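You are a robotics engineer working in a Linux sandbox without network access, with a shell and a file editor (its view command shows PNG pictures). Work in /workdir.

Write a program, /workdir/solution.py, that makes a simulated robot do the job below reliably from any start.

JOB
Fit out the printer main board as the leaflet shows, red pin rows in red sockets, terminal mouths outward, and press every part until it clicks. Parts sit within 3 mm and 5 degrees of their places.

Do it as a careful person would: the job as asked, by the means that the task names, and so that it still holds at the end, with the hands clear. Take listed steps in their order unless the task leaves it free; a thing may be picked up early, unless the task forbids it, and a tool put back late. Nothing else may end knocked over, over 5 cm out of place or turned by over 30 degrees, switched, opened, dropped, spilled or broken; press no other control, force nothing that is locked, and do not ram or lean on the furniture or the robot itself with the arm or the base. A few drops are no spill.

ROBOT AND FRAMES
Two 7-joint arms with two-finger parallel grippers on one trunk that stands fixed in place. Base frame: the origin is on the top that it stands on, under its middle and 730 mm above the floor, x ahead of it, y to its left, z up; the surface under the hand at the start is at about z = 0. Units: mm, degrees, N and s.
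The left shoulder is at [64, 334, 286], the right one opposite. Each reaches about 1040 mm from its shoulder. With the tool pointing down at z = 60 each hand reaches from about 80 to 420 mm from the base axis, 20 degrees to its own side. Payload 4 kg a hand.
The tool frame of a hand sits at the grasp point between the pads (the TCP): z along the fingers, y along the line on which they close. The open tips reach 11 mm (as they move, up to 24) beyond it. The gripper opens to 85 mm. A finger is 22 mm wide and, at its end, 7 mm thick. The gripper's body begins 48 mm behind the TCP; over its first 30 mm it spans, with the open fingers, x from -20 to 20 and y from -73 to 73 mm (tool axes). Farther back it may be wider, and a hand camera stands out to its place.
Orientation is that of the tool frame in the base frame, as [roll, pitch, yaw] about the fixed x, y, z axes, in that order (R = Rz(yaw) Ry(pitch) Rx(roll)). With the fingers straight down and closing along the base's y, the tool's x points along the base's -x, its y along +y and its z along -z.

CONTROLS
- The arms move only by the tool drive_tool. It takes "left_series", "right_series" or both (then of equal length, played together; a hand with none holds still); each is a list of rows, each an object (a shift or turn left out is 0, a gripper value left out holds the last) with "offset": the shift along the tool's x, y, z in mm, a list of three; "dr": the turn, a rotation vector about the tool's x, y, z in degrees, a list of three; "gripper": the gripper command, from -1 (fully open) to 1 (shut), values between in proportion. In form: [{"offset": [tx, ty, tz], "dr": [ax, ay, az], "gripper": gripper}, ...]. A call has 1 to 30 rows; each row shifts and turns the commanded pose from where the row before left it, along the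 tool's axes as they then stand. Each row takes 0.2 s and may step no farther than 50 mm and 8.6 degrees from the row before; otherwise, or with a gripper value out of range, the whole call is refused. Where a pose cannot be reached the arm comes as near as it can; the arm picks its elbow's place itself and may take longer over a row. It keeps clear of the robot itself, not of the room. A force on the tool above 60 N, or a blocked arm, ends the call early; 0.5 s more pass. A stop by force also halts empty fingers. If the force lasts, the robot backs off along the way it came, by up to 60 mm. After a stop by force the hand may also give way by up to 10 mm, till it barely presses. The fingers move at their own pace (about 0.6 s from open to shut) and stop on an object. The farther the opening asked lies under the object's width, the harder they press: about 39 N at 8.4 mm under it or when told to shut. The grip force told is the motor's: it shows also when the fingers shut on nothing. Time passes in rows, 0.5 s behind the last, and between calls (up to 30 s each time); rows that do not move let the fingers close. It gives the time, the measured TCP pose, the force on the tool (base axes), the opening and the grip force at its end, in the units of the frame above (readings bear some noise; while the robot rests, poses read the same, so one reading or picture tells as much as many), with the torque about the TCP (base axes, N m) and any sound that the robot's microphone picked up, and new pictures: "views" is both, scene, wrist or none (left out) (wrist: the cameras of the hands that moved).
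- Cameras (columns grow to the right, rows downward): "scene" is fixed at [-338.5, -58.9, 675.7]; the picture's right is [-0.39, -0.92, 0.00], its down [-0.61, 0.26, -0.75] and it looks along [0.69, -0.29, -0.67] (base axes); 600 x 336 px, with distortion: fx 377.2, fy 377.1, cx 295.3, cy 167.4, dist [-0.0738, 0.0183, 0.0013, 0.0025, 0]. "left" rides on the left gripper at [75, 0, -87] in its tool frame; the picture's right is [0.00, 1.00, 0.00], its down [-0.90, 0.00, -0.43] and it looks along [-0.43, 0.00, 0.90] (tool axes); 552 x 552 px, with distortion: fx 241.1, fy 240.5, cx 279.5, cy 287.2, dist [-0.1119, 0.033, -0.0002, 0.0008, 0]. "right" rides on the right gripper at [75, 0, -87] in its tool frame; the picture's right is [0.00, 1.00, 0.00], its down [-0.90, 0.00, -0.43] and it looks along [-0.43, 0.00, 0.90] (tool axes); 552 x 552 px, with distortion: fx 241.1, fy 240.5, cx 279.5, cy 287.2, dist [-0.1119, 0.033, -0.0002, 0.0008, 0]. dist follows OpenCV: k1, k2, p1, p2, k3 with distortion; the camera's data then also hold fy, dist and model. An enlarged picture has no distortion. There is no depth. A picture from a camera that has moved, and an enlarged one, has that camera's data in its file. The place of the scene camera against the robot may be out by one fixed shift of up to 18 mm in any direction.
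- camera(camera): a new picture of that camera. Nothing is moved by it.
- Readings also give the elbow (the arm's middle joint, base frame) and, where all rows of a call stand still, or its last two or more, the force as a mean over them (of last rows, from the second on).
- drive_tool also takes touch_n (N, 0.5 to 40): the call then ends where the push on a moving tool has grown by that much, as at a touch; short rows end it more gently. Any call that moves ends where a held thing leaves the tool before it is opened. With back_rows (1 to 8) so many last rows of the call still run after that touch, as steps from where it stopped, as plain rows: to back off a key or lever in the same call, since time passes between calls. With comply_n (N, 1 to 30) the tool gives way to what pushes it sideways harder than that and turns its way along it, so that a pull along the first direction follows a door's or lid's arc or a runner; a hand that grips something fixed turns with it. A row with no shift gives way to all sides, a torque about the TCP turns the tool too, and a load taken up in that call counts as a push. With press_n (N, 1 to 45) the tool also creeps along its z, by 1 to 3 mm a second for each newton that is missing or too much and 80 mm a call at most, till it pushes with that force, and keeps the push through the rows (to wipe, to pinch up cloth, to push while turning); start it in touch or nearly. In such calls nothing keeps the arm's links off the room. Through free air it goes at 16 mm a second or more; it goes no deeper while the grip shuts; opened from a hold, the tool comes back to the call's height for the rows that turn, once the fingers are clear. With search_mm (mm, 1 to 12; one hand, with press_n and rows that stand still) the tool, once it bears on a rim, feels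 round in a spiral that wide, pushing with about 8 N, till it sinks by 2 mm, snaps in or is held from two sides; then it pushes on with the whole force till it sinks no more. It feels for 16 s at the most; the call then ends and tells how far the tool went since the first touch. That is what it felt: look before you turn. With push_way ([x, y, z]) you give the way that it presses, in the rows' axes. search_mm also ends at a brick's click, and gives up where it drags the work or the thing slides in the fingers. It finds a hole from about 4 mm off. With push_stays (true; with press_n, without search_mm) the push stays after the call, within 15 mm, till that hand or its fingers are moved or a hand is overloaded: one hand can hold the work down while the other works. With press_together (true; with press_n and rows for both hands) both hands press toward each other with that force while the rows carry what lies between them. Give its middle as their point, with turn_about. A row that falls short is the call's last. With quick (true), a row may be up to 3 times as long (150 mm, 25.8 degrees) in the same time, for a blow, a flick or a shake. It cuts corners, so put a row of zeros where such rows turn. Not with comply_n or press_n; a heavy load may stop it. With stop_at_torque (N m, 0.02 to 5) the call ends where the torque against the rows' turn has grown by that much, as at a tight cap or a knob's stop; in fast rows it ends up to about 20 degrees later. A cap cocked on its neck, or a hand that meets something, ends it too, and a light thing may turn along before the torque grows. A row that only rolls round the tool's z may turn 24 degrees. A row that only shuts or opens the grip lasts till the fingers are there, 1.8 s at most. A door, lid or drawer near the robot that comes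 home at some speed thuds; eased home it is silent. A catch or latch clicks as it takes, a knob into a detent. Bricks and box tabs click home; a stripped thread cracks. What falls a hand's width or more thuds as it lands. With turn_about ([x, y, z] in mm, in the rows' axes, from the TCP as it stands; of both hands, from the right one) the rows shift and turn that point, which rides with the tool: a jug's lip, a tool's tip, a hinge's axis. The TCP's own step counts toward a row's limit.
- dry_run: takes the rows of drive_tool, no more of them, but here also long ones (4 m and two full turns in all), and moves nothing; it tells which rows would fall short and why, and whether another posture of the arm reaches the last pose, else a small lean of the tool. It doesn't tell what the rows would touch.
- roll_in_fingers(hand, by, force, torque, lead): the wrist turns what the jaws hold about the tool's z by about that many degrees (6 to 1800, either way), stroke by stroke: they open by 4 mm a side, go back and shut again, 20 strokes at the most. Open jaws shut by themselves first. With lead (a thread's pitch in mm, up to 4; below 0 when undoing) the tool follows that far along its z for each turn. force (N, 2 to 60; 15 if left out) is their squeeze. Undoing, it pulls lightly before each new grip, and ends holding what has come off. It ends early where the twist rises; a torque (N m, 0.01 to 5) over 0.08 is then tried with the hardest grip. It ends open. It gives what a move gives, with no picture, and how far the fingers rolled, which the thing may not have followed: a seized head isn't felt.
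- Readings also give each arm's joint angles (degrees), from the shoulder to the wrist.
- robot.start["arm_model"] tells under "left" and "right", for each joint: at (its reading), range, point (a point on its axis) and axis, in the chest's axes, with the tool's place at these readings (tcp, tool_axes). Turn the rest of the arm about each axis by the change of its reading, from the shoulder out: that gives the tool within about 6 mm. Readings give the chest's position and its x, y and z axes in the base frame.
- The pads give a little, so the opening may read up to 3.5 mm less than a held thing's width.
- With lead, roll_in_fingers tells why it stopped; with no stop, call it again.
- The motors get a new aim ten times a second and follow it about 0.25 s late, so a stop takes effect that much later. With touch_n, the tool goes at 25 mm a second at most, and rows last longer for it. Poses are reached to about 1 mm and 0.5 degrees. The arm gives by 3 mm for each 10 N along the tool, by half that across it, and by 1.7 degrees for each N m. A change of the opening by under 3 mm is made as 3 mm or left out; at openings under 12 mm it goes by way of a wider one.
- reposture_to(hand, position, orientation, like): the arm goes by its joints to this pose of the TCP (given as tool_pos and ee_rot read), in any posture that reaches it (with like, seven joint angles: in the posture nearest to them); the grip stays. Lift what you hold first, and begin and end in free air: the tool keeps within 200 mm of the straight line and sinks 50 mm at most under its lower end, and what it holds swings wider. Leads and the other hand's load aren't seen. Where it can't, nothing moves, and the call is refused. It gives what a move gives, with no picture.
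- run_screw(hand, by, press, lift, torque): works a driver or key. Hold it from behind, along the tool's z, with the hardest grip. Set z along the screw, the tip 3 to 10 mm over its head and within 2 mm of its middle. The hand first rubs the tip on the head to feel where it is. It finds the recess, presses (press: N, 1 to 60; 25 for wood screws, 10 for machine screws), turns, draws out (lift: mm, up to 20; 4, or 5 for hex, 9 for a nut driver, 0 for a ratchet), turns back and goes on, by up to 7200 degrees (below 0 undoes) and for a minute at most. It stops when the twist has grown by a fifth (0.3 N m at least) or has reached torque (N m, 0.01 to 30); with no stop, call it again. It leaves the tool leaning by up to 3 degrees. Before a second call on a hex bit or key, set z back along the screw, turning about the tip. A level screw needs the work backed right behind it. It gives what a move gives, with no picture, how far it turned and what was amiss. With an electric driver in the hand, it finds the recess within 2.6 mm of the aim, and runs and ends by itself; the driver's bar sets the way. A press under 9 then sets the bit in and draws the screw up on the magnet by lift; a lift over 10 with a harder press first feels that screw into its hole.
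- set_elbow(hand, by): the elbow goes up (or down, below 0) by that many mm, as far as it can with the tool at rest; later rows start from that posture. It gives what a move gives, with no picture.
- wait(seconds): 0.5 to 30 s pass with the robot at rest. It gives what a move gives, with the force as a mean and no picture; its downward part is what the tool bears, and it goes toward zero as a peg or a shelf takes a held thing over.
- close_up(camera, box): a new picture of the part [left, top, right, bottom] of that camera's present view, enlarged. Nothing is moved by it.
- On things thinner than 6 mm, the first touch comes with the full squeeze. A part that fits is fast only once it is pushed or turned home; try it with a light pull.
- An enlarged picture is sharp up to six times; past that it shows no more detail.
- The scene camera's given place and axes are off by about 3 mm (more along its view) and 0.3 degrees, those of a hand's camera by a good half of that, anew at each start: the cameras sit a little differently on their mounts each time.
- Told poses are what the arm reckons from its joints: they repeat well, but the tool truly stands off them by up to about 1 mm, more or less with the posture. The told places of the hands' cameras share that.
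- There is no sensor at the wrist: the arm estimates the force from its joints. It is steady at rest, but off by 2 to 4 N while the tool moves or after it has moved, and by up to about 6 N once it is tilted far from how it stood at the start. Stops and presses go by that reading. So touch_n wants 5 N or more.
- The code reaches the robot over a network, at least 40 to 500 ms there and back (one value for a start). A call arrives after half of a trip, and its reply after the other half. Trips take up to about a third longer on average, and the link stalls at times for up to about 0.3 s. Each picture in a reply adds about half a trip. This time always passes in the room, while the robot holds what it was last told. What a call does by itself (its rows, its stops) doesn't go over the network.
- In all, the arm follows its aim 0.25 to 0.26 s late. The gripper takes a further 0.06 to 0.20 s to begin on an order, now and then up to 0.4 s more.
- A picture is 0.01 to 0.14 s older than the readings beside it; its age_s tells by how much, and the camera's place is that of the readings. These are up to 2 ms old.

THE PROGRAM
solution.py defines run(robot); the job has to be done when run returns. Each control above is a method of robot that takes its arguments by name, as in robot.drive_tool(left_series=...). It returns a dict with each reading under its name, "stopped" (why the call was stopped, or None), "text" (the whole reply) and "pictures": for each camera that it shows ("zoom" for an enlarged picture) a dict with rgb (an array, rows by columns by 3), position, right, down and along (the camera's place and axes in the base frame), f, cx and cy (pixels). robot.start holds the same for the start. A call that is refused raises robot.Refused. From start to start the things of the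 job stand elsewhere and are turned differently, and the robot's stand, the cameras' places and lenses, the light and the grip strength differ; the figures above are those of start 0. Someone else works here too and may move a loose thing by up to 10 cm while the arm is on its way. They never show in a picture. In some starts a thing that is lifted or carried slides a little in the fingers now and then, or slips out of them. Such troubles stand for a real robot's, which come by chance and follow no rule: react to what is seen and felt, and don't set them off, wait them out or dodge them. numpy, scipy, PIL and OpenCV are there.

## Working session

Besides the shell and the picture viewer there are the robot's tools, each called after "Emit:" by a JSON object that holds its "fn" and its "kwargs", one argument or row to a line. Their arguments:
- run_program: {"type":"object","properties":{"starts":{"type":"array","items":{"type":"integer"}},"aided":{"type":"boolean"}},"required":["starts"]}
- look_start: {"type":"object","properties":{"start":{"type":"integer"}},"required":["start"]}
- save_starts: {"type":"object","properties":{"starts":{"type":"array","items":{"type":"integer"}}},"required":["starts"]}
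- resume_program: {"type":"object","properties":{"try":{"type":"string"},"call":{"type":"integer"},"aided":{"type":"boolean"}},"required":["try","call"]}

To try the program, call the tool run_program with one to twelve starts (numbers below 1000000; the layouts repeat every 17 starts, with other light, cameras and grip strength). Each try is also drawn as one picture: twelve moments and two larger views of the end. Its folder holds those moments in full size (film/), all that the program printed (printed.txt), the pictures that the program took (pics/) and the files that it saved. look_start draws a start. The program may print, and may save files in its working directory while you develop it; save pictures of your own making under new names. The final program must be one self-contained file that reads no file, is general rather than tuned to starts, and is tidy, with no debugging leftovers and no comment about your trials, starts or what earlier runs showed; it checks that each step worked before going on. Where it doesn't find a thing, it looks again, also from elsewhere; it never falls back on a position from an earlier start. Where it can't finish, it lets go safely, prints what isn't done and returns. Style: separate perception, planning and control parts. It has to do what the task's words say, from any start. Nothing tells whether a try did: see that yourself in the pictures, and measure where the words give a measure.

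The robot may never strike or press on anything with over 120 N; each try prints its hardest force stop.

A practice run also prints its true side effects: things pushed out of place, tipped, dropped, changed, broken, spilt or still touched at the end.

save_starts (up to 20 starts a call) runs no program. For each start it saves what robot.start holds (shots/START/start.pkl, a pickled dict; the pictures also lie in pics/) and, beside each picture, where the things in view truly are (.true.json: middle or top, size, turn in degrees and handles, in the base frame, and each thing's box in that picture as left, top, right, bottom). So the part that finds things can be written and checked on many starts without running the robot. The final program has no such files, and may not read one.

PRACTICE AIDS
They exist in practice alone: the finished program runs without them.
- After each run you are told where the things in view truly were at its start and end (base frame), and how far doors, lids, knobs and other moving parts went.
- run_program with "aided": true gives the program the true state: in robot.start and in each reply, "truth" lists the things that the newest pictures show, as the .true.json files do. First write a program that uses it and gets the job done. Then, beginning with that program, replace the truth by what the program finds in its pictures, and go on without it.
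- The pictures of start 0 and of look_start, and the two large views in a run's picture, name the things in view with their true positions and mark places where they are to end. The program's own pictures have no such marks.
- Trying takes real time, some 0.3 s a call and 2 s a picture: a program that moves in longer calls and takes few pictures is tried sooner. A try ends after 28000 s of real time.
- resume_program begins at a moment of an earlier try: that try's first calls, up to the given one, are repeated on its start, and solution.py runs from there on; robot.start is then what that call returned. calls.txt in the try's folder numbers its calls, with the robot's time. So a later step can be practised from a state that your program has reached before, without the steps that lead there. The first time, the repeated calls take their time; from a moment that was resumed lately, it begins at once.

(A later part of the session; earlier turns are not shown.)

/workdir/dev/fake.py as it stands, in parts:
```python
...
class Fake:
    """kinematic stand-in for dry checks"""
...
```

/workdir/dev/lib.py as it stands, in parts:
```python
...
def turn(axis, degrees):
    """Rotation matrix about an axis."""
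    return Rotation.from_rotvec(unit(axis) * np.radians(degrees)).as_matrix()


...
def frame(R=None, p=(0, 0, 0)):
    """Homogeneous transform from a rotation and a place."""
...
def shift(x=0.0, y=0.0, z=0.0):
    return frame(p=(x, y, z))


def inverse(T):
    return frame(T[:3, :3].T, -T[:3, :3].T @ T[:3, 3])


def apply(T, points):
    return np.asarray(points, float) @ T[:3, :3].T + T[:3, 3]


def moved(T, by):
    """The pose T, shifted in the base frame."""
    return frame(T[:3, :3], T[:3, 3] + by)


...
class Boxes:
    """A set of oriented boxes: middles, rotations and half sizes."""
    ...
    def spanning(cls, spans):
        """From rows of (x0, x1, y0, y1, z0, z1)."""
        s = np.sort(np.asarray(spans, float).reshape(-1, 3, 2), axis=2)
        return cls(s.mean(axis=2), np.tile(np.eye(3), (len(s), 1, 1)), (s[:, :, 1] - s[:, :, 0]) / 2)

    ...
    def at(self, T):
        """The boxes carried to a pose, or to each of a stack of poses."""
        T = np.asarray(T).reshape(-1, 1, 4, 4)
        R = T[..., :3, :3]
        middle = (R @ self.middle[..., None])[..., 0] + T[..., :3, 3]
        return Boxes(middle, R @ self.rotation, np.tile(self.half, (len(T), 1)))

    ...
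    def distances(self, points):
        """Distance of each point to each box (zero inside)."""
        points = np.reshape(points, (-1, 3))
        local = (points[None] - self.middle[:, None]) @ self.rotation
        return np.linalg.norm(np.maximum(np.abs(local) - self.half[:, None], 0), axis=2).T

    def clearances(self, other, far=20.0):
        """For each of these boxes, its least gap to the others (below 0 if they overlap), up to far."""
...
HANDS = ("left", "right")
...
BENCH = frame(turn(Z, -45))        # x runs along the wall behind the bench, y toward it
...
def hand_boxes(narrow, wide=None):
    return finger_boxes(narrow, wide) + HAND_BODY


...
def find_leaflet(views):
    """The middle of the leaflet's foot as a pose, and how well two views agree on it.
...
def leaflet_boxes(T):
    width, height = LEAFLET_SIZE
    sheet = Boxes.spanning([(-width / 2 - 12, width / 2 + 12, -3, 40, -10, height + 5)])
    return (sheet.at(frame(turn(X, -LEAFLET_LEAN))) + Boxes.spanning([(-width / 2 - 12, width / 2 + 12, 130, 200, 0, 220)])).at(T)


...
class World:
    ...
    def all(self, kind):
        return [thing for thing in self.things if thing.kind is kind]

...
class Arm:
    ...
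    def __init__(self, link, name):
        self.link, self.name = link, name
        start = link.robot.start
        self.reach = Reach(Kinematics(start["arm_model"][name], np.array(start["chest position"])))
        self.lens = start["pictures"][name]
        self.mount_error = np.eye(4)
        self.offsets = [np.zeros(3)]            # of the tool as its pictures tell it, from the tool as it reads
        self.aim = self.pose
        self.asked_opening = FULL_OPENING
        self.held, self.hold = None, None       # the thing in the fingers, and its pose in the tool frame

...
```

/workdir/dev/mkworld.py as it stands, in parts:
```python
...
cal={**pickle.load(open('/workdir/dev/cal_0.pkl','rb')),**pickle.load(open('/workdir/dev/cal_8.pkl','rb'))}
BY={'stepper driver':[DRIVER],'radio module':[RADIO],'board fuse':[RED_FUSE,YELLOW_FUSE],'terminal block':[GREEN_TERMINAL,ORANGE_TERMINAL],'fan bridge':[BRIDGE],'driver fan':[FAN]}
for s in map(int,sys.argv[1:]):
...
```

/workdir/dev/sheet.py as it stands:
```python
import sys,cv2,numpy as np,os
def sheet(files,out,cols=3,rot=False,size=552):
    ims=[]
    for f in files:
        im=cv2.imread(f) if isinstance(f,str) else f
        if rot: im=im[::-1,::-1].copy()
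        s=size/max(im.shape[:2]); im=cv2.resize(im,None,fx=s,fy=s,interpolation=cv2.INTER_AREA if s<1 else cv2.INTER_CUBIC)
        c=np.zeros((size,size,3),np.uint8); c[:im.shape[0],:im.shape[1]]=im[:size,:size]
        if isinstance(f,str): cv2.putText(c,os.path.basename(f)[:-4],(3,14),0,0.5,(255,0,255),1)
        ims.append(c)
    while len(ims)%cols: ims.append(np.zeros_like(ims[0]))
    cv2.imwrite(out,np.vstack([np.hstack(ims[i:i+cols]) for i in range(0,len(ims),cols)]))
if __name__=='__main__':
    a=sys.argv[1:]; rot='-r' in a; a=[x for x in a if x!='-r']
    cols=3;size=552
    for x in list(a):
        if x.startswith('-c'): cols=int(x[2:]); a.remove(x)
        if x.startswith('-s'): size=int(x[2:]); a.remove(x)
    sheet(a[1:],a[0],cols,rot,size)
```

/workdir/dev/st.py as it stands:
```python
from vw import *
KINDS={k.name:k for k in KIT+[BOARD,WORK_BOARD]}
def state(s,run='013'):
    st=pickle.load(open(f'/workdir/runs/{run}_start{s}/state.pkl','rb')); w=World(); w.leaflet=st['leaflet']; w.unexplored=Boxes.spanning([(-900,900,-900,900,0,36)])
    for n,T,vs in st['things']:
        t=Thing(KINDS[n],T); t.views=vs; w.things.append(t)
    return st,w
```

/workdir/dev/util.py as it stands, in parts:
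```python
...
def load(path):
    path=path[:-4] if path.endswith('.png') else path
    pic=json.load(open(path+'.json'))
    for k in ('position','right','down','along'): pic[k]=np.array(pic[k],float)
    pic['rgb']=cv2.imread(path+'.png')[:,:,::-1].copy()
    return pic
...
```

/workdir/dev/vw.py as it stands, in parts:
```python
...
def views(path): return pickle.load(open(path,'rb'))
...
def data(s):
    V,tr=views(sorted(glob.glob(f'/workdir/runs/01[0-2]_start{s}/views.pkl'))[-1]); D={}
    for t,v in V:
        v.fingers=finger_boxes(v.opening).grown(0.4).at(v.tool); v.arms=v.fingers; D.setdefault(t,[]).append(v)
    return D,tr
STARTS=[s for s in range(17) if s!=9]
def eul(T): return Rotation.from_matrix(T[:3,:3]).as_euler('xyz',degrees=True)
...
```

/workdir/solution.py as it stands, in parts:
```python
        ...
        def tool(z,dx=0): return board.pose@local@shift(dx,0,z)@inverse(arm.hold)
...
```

```bash
cd /workdir/dev; export OMP_NUM_THREADS=1; (python3 mkworld.py 0 1 2 3 4 5 6 7 9 8 10 11 12 13 14 15 16 > a.txt 2>&1 &) ; python3 - <<'EOF'
from vw import *
import json,collections
N={'stepper driver':5,'board fuse':2,'terminal block':2}
for s in STARTS:
    D,tr=data(s); by=collections.defaultdict(list)
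    for i,t in enumerate(tr): by[t['name']].append((i,t))
    out=[]
    for n,l in by.items():
        u=[]
        for i,t in l:
            if all(np.linalg.norm(np.subtract(t['centre'],x['centre']))>4 for _,x in u): u.append((i,t))
        if len(u)>N.get(n,1): out.append((n,[(i,apply(inverse(BENCH),t['centre']).round().astype(int).tolist(),t.get('yaw')) for i,t in u]))
    print(s,len(tr),out)
st=pickle.load(open('/workdir/shots/0/start.pkl','rb')); print(st['arm_model']['left']['range'])
EOF
```

```text
0 15 []
1 18 []
2 16 []
3 22 [('main board leaflet', [(13, [427, 233, 133], -42.0), (18, [415, 213, 146], -37.0), (20, [413, 238, 133], -37.0)])]
4 17 [('stepper driver', [(1, [98, 58, 19], -165.0), (2, [153, 83, 19], 5.0), (3, [78, 146, 7], 102.0), (4, [137, -116, 11], 80.0), (5, [93, -117, 12], -137.0), (16, [16, -139, 7], -149.0)])]
5 16 []
6 16 [('driver fan', [(11, [483, 22, 19], 63.0), (15, [504, -28, 19], 68.0)])]
7 17 [('stepper driver', [(1, [202, 7, 19], 54.0), (2, [243, -112, 9], -32.0), (3, [78, 107, 11], -96.0), (4, [166, 87, 19], -156.0), (14, [138, -115, 7], 145.0), (16, [203, -161, 7], 144.0)])]
8 16 []
10 16 []
11 16 []
12 19 []
13 17 [('stepper driver', [(1, [108, 125, 11], 44.0), (2, [321, 107, 19], 64.0), (3, [312, -60, 19], -67.0), (4, [200, -115, 11], 98.0), (14, [174, -140, 7], -102.0), (16, [247, -122, 11], -163.0)])]
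14 17 [('radio module', [(6, [236, 44, 19], -45.0), (16, [249, 115, 19], -50.0)])]
15 17 []
16 16 [('radio module', [(6, [272, 21, 19], -122.0), (15, [323, -59, 19], -128.0)])]
[[-175.0, 175.0], [-126.0, 126.0], [-175.0, 175.0], [2.0, 145.0], [-175.0, 175.0], [-117.0, 117.0], [-175.0, 175.0]]
```

```bash
cd /workdir; cat runs/011_start3/printed.txt | tail; cd dev; python3 - <<'EOF'
from vw import *
V,tr=views('/workdir/runs/011_start3/views.pkl')
for t in tr[13:]: print(t)
for t,v in V: print(t, v.hand, apply(inverse(BENCH),v.tool[:3,3]).round())
EOF
```

```text
done 46 623 238.0 14
{'name': 'main board leaflet', 'centre': [467.0, -137.0, 133.0], 'size': [420.0, 193.0, 265.0], 'yaw': -42.0, 'tilt': 0, 'foot_top_z': [0.0, 265.0]}
{'name': 'small work board', 'centre': [247.0, -247.0, 11.0], 'size': [520.0, 220.0, 21.0], 'yaw': -45.0, 'tilt': 0, 'foot_top_z': [0.0, 21.0]}
{'name': 'stepper driver', 'centre': [105.0, -9.0, 11.0], 'size': [15.0, 20.0, 22.0], 'yaw': -99.0, 'tilt': 180, 'foot_top_z': [0.0, 22.0]}
{'name': 'board fuse', 'centre': [320.0, -187.0, 14.0], 'size': [19.0, 6.0, 19.0], 'yaw': -50.0, 'tilt': 87, 'foot_top_z': [11.0, 18.0]}
{'name': 'fan bridge', 'centre': [81.0, -181.0, 26.0], 'size': [164.0, 48.0, 9.0], 'yaw': -45.0, 'tilt': 0, 'foot_top_z': [21.0, 30.0]}
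{'name': 'main board leaflet', 'centre': [444.0, -143.0, 146.0], 'size': [420.0, 193.0, 265.0], 'yaw': -37.0, 'tilt': 10, 'foot_top_z': [0.0, 293.0]}
{'name': 'small work board', 'centre': [247.0, -248.0, 11.0], 'size': [520.0, 220.0, 21.0], 'yaw': -45.0, 'tilt': 0, 'foot_top_z': [0.0, 21.0]}
{'name': 'main board leaflet', 'centre': [460.0, -124.0, 133.0], 'size': [420.0, 193.0, 265.0], 'yaw': -37.0, 'tilt': 0, 'foot_top_z': [0.0, 265.0]}
{'name': 'orange cloth', 'centre': [-98.0, 137.0, 18.0], 'corners': [[-107.0, 16.0, 14.0], [2.0, 176.0, 27.0], [-39.0, 229.0, 1.0], [-193.0, 84.0, 22.0]], 'top_z': 53.0, 'own_corners': [[-39.0, 229.0, 1.0], [-119.0, 157.0, 1.0], [-95.0, 41.0, 14.0], [-107.0, 206.0, 2.0]], 'lies_open': 0.25}
survey right [540. -10. 345.]
survey right [540. -10. 345.]
leaf left [361. 100. 345.]
leaf left [251.  70. 345.]
survey left [191. -10. 345.]
survey left [191. -10. 345.]
fingers left [191. -10. 345.]
board left [380. -20. 132.]
board left [307.  10. 200.]
board left [369.  20. 146.]
board left [372.  -6. 154.]
('stepper driver', (105.0, -8.0, 11.0)) left [139. -30.  84.]
('stepper driver', (105.0, -8.0, 11.0)) left [ 81. 197.  44.]
('stepper driver', (105.0, -9.0, 11.0)) left [181.  11.  83.]
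('stepper driver', (105.0, -9.0, 11.0)) left [ 81. 196.  43.]
('stepper driver', (173.0, 8.0, 9.0)) left [175.  29.  82.]
('stepper driver', (173.0, 8.0, 9.0)) left [ 85. 128. 108.]
('stepper driver', (127.0, -89.0, 19.0)) left [147.  27.  75.]
('stepper driver', (127.0, -89.0, 19.0)) left [269.  27.  92.]
('stepper driver', (201.0, -36.0, 12.0)) left [169.   2.  85.]
('stepper driver', (201.0, -36.0, 12.0)) left [137. 117. 111.]
('fan bridge', (81.0, -180.0, 26.0)) left [155. -52. 129.]
('fan bridge', (81.0, -180.0, 26.0)) left [322.   9. 105.]
('fan bridge', (81.0, -181.0, 26.0)) left [322.   9. 105.]
('fan bridge', (81.0, -181.0, 26.0)) left [151. -70. 129.]
('radio module', (162.0, -148.0, 19.0)) left [213.  11.  75.]
('radio module', (162.0, -148.0, 19.0)) left [336.  10.  92.]
('stepper driver', (226.0, -107.0, 19.0)) left [236.  52. 118.]
('stepper driver', (226.0, -107.0, 19.0)) left [237.  65. 140.]
('board fuse', (320.0, -186.0, 14.0)) left [359.  76. 134.]
('board fuse', (320.0, -186.0, 14.0)) left [359.  62. 113.]
('board fuse', (320.0, -187.0, 14.0)) left [360.  62. 113.]
('board fuse', (320.0, -187.0, 14.0)) left [350.  78. 135.]
('terminal block', (157.0, -374.0, 7.0)) left [ 377. -107.  111.]
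('terminal block', (157.0, -374.0, 7.0)) right [ 414. -176.   52.]
('board fuse', (232.0, -326.0, 14.0)) right [495.  -9.  88.]
('board fuse', (232.0, -326.0, 14.0)) right [389. -67. 112.]
fingers right [389. -67. 112.]
board right [393.  10. 170.]
board right [362.  65. 167.]
board right [337.  24. 116.]
board right [371.  25. 155.]
('driver fan', (232.0, -447.0, 7.0)) right [ 596. -152.   80.]
('driver fan', (232.0, -447.0, 7.0)) right [ 481. -157.  105.]
('terminal block', (326.0, -411.0, 19.0)) right [522. -66. 117.]
('terminal block', (326.0, -411.0, 19.0)) right [516. -60. 117.]
```

View /workdir/runs/011_start3/film.png

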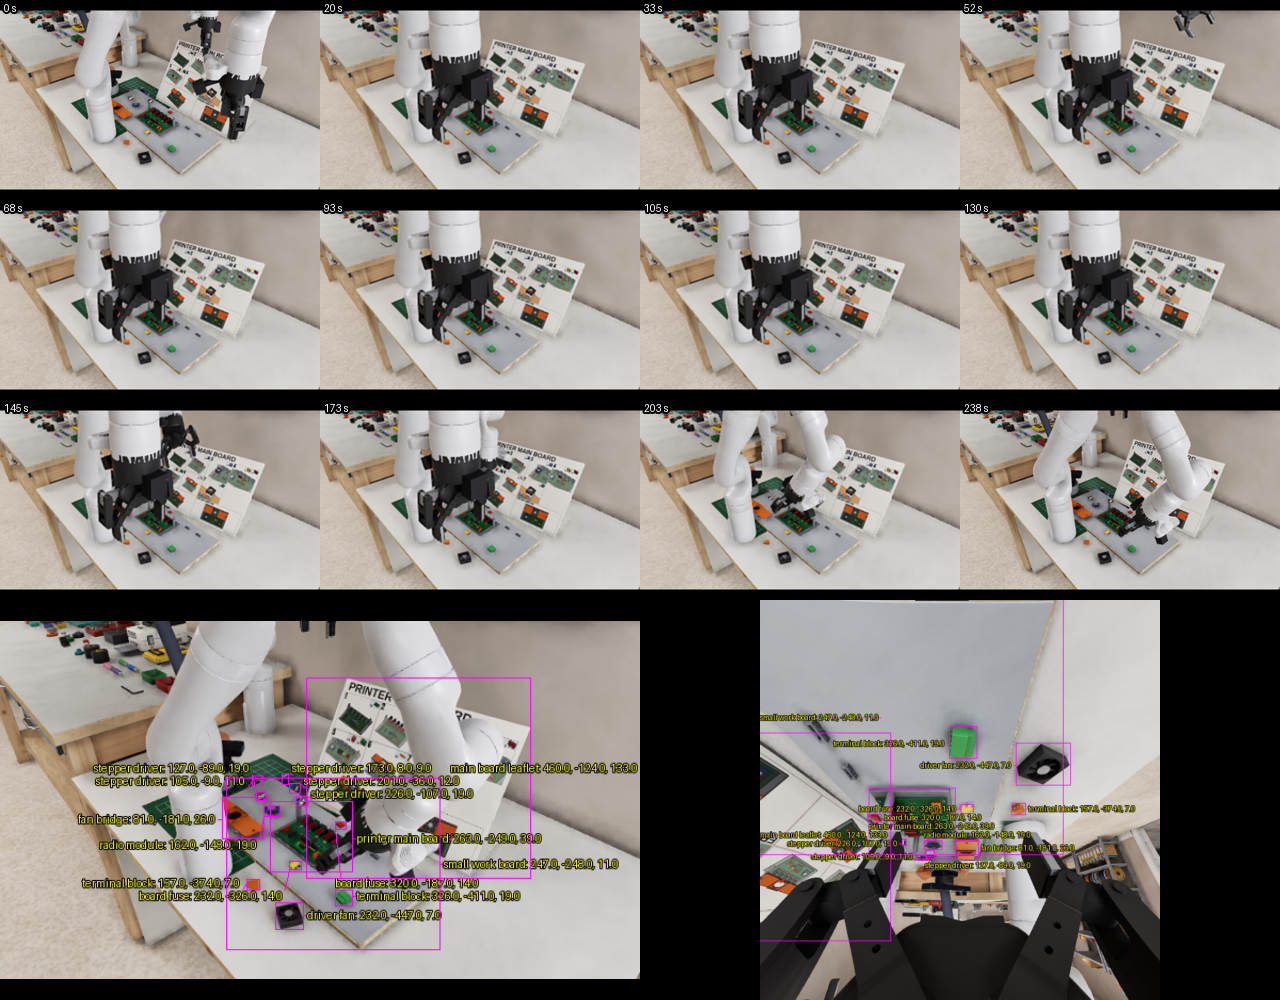

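```bash
cd /workdir; ls runs/011_start3/pics | head -12; cat dev/explore.py | head -40; cd dev; python3 - <<'EOF'
from vw import *
V,tr=views('/workdir/runs/011_start3/views.pkl')
D,_=data(3)
L=find_leaflet(D['leaf'])[0]; B=leaflet_boxes(L); print(apply(inverse(BENCH),L[:3,3]),eul(L))
ims=[]
for i,(t,v) in enumerate(V):
    if i>10: print(i,t, v.hand, hand_boxes(85).at(v.tool).clearances(B,99).min().round(), B.distances(apply(v.tool,[0,0,-300])).min().round())
EOF
```

```text
000_left.json
000_left.png
000_right.json
000_right.png
000_scene.json
000_scene.png
007_zoom.json
007_zoom.png
008_zoom.json
008_zoom.png
012_zoom.json
012_zoom.png
import sys; sys.path.insert(0,'/workdir/dev')
from lib import *
import pickle,time
np.set_printoptions(precision=1,suppress=True,linewidth=150)
def truth_world(start):
    T=start['truth']; W=cell_boxes()+Boxes.spanning([(-2000,2000,-2000,2000,-50,0)])
    for t in T:
        P=frame(turn(Z,t['yaw']),t['centre'])
        if t['name']=='main board leaflet':
            W+=Boxes.spanning([(-215,215,-5,60,0,315)]).at(P@shift(0,-96,-133)@frame(turn(X,-30))).grown(10)
        elif t['name'] in('printer main board','small work board','fan bridge'):
            W+=Boxes(t['centre'],P[:3,:3],np.array(t['size'])/2+3)
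        else: W+=Boxes(t['centre'],np.eye(3),[20,20,16])
    return W
def camera_at(P,yaw,lean,dist,off=15):
    R=pointing_down(yaw,lean); d=np.array([-np.sin(np.radians(off)),0,np.cos(np.radians(off))])
    return frame(R,np.array(P,float)-R@(CAMERA_MOUNT[:3,3]+dist*d))
class Ex:
    def __init__(s,robot):
        s.link=Link(robot); s.arms={h:Arm(s.link,h) for h in HANDS}; s.W=truth_world(robot.start); s.views=[]
    def obst(s,h):
        o=s.arms['left' if h=='right' else 'right']
        return s.W+o.reach.body(o.posture,o.opening)
    def go(s,h,T):
        a=s.arms[h]; O=s.obst(h); hand=hand_boxes(a.opening)
        if hand.at(T).clearances(O+a.reach.base).min()<10: return False
        q,c=a.reach.postures(T,O,a.posture)
        for qq in q[:3]:
            t=time.time(); way=a.reach.path(a.posture,qq,O,hand); dt=time.time()-t
            if way:
                for w in way:
                    t0=s.link.readings['t']
                    try: a.swing(w)
                    except Setback as e: print(e); return False
                    dq=np.degrees(np.abs(a.posture-w).max())
                    if dq>3: print('posture off',np.degrees(w),np.degrees(a.posture))
                if dt>0.5 or len(way)>1: print('path',len(way),round(dt,2))
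                return True
            print('no path',dt)
        return False
[429.54 138.74   0.  ] [  0.     0.   -37.25]
11 ('stepper driver', (105.0, -8.0, 11.0)) left 99.0 313.0
12 ('stepper driver', (105.0, -8.0, 11.0)) left 31.0 126.0
13 ('stepper driver', (105.0, -9.0, 11.0)) left 74.0 273.0
14 ('stepper driver', (105.0, -9.0, 11.0)) left 31.0 126.0
15 ('stepper driver', (173.0, 8.0, 9.0)) left 69.0 255.0
16 ('stepper driver', (173.0, 8.0, 9.0)) left 59.0 217.0
17 ('stepper driver', (127.0, -89.0, 19.0)) left 56.0 259.0
18 ('stepper driver', (127.0, -89.0, 19.0)) left 69.0 270.0
19 ('stepper driver', (201.0, -36.0, 12.0)) left 79.0 282.0
20 ('stepper driver', (201.0, -36.0, 12.0)) left 37.0 207.0
21 ('fan bridge', (81.0, -180.0, 26.0)) left 99.0 352.0
22 ('fan bridge', (81.0, -180.0, 26.0)) left 91.0 254.0
23 ('fan bridge', (81.0, -181.0, 26.0)) left 91.0 255.0
24 ('fan bridge', (81.0, -181.0, 26.0)) left 99.0 367.0
25 ('radio module', (162.0, -148.0, 19.0)) left 69.0 269.0
26 ('radio module', (162.0, -148.0, 19.0)) left 91.0 292.0
27 ('stepper driver', (226.0, -107.0, 19.0)) left 90.0 259.0
28 ('stepper driver', (226.0, -107.0, 19.0)) left 54.0 262.0
29 ('board fuse', (320.0, -186.0, 14.0)) left 57.0 263.0
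30 ('board fuse', (320.0, -186.0, 14.0)) left 90.0 261.0
31 ('board fuse', (320.0, -187.0, 14.0)) left 91.0 262.0
32 ('board fuse', (320.0, -187.0, 14.0)) left 64.0 260.0
33 ('terminal block', (157.0, -374.0, 7.0)) left 99.0 284.0
34 ('terminal block', (157.0, -374.0, 7.0)) right 99.0 508.0
35 ('board fuse', (232.0, -326.0, 14.0)) right 99.0 325.0
36 ('board fuse', (232.0, -326.0, 14.0)) right 99.0 369.0
37 fingers right 99.0 369.0
38 board right 99.0 332.0
39 board right 83.0 292.0
40 board right 73.0 211.0
41 board right 99.0 316.0
42 ('driver fan', (232.0, -447.0, 7.0)) right 99.0 456.0
43 ('driver fan', (232.0, -447.0, 7.0)) right 99.0 285.0
44 ('terminal block', (326.0, -411.0, 19.0)) right 99.0 216.0
45 ('terminal block', (326.0, -411.0, 19.0)) right 99.0 379.0
```

```bash
cd /workdir; head -8 runs/011_start3/calls.txt; cd dev; python3 - <<'EOF'
from vw import *
from fake import Fake
for s in range(17):
    f=Fake(s); l=[t for t in f.start['truth'] if t['name']=='main board leaflet'][0]
    P=frame(turn(Z,l['yaw']),l['centre']); L=P@shift(0,-96,-133); B=Boxes.spanning([(-210,210,0,4,0,306)]).at(L@frame(turn(X,-30)))
    out=[]
    for h in HANDS:
        T=f.T(h); p=T[:3,3]; inward=1-190/max(BENCH[:3,1]@p,190); step=-inward*p*(1,1,0)
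        c=min(hand_boxes(85).at(moved(T,step*k)).clearances(B,99).min() for k in np.linspace(0,1,15))
        out.append('%s %s yaw %.0f start %.0f way %.0f'%(h[0],apply(inverse(BENCH),p).round(),eul(T)[2],hand_boxes(85).at(T).clearances(B,99).min(),c))
    print(s,apply(inverse(BENCH),L[:3,3]).round(),l['yaw'],*out)
EOF
```

```text
1 1.8 s drive_tool
2 3.0 s drive_tool
3 4.2 s drive_tool
4 6.4 s reposture_to
5 8.1 s reposture_to
6 8.2 s close_up
7 8.3 s close_up
8 10.9 s reposture_to
0 [390. 171.   0.] -50.0 l [374. 267. 359.] yaw -180 start 84 way 84 r [ 672. -138.  351.] yaw -180 start 99 way 99
1 [323. 167.   0.] -50.0 l [302. 225. 271.] yaw 180 start 47 way 47 r [744. -27. 269.] yaw 180 start 99 way 99
2 [360. 157.   0.] -48.0 l [285. 245. 336.] yaw 180 start 60 way 60 r [743. -37. 278.] yaw 180 start 99 way 99
3 [432. 137.   0.] -42.0 l [361. 285. 252.] yaw 180 start 11 way -16 r [710. -62. 257.] yaw -180 start 99 way 99
4 [367. 159.   0.] -43.0 l [411. 355. 305.] yaw -180 start 29 way 29 r [624. -54. 351.] yaw 180 start 99 way 99
5 [360. 157.   0.] -42.0 l [436. 324. 293.] yaw 180 start 21 way 17 r [639. -59. 324.] yaw 180 start 99 way 99
6 [364. 163.   0.] -49.0 l [445. 311. 277.] yaw 180 start 17 way 2 r [627. -38. 263.] yaw -180 start 99 way 99
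7 [357. 175.   0.] -38.0 l [434. 326. 291.] yaw -180 start 20 way 15 r [622. -78. 313.] yaw 180 start 99 way 99
8 [425. 159.   0.] -42.0 l [432. 330. 290.] yaw 180 start 15 way 15 r [627. -14. 284.] yaw -180 start 99 way 99
9 [294. 173.   0.] -39.0 l [333. 317. 359.] yaw -180 start 84 way 84 r [713. -72. 345.] yaw -180 start 99 way 99
10 [342. 169.   0.] -42.0 l [279. 253. 270.] yaw 180 start 16 way 16 r [654. -23. 326.] yaw -180 start 99 way 99
11 [395. 156.   0.] -45.0 l [337. 313. 361.] yaw 180 start 85 way 85 r [599. -36. 287.] yaw 180 start 99 way 99
12 [393. 172.   0.] -42.0 l [346. 303. 359.] yaw -180 start 83 way 83 r [624. -61. 294.] yaw -180 start 99 way 99
13 [355. 144.   0.] -46.0 l [375. 267. 361.] yaw 180 start 85 way 85 r [649. -10. 260.] yaw 180 start 99 way 99
14 [413. 187.   0.] -43.0 l [298. 230. 265.] yaw 180 start 48 way 48 r [ 705. -142.  360.] yaw 180 start 99 way 99
15 [484. 139.   0.] -46.0 l [410. 356. 290.] yaw -180 start 22 way 14 r [ 741. -130.  312.] yaw 180 start 99 way 99
16 [380. 150.   0.] -45.0 l [343. 306. 361.] yaw -180 start 85 way 85 r [ 675. -112.  315.] yaw 180 start 99 way 99
```

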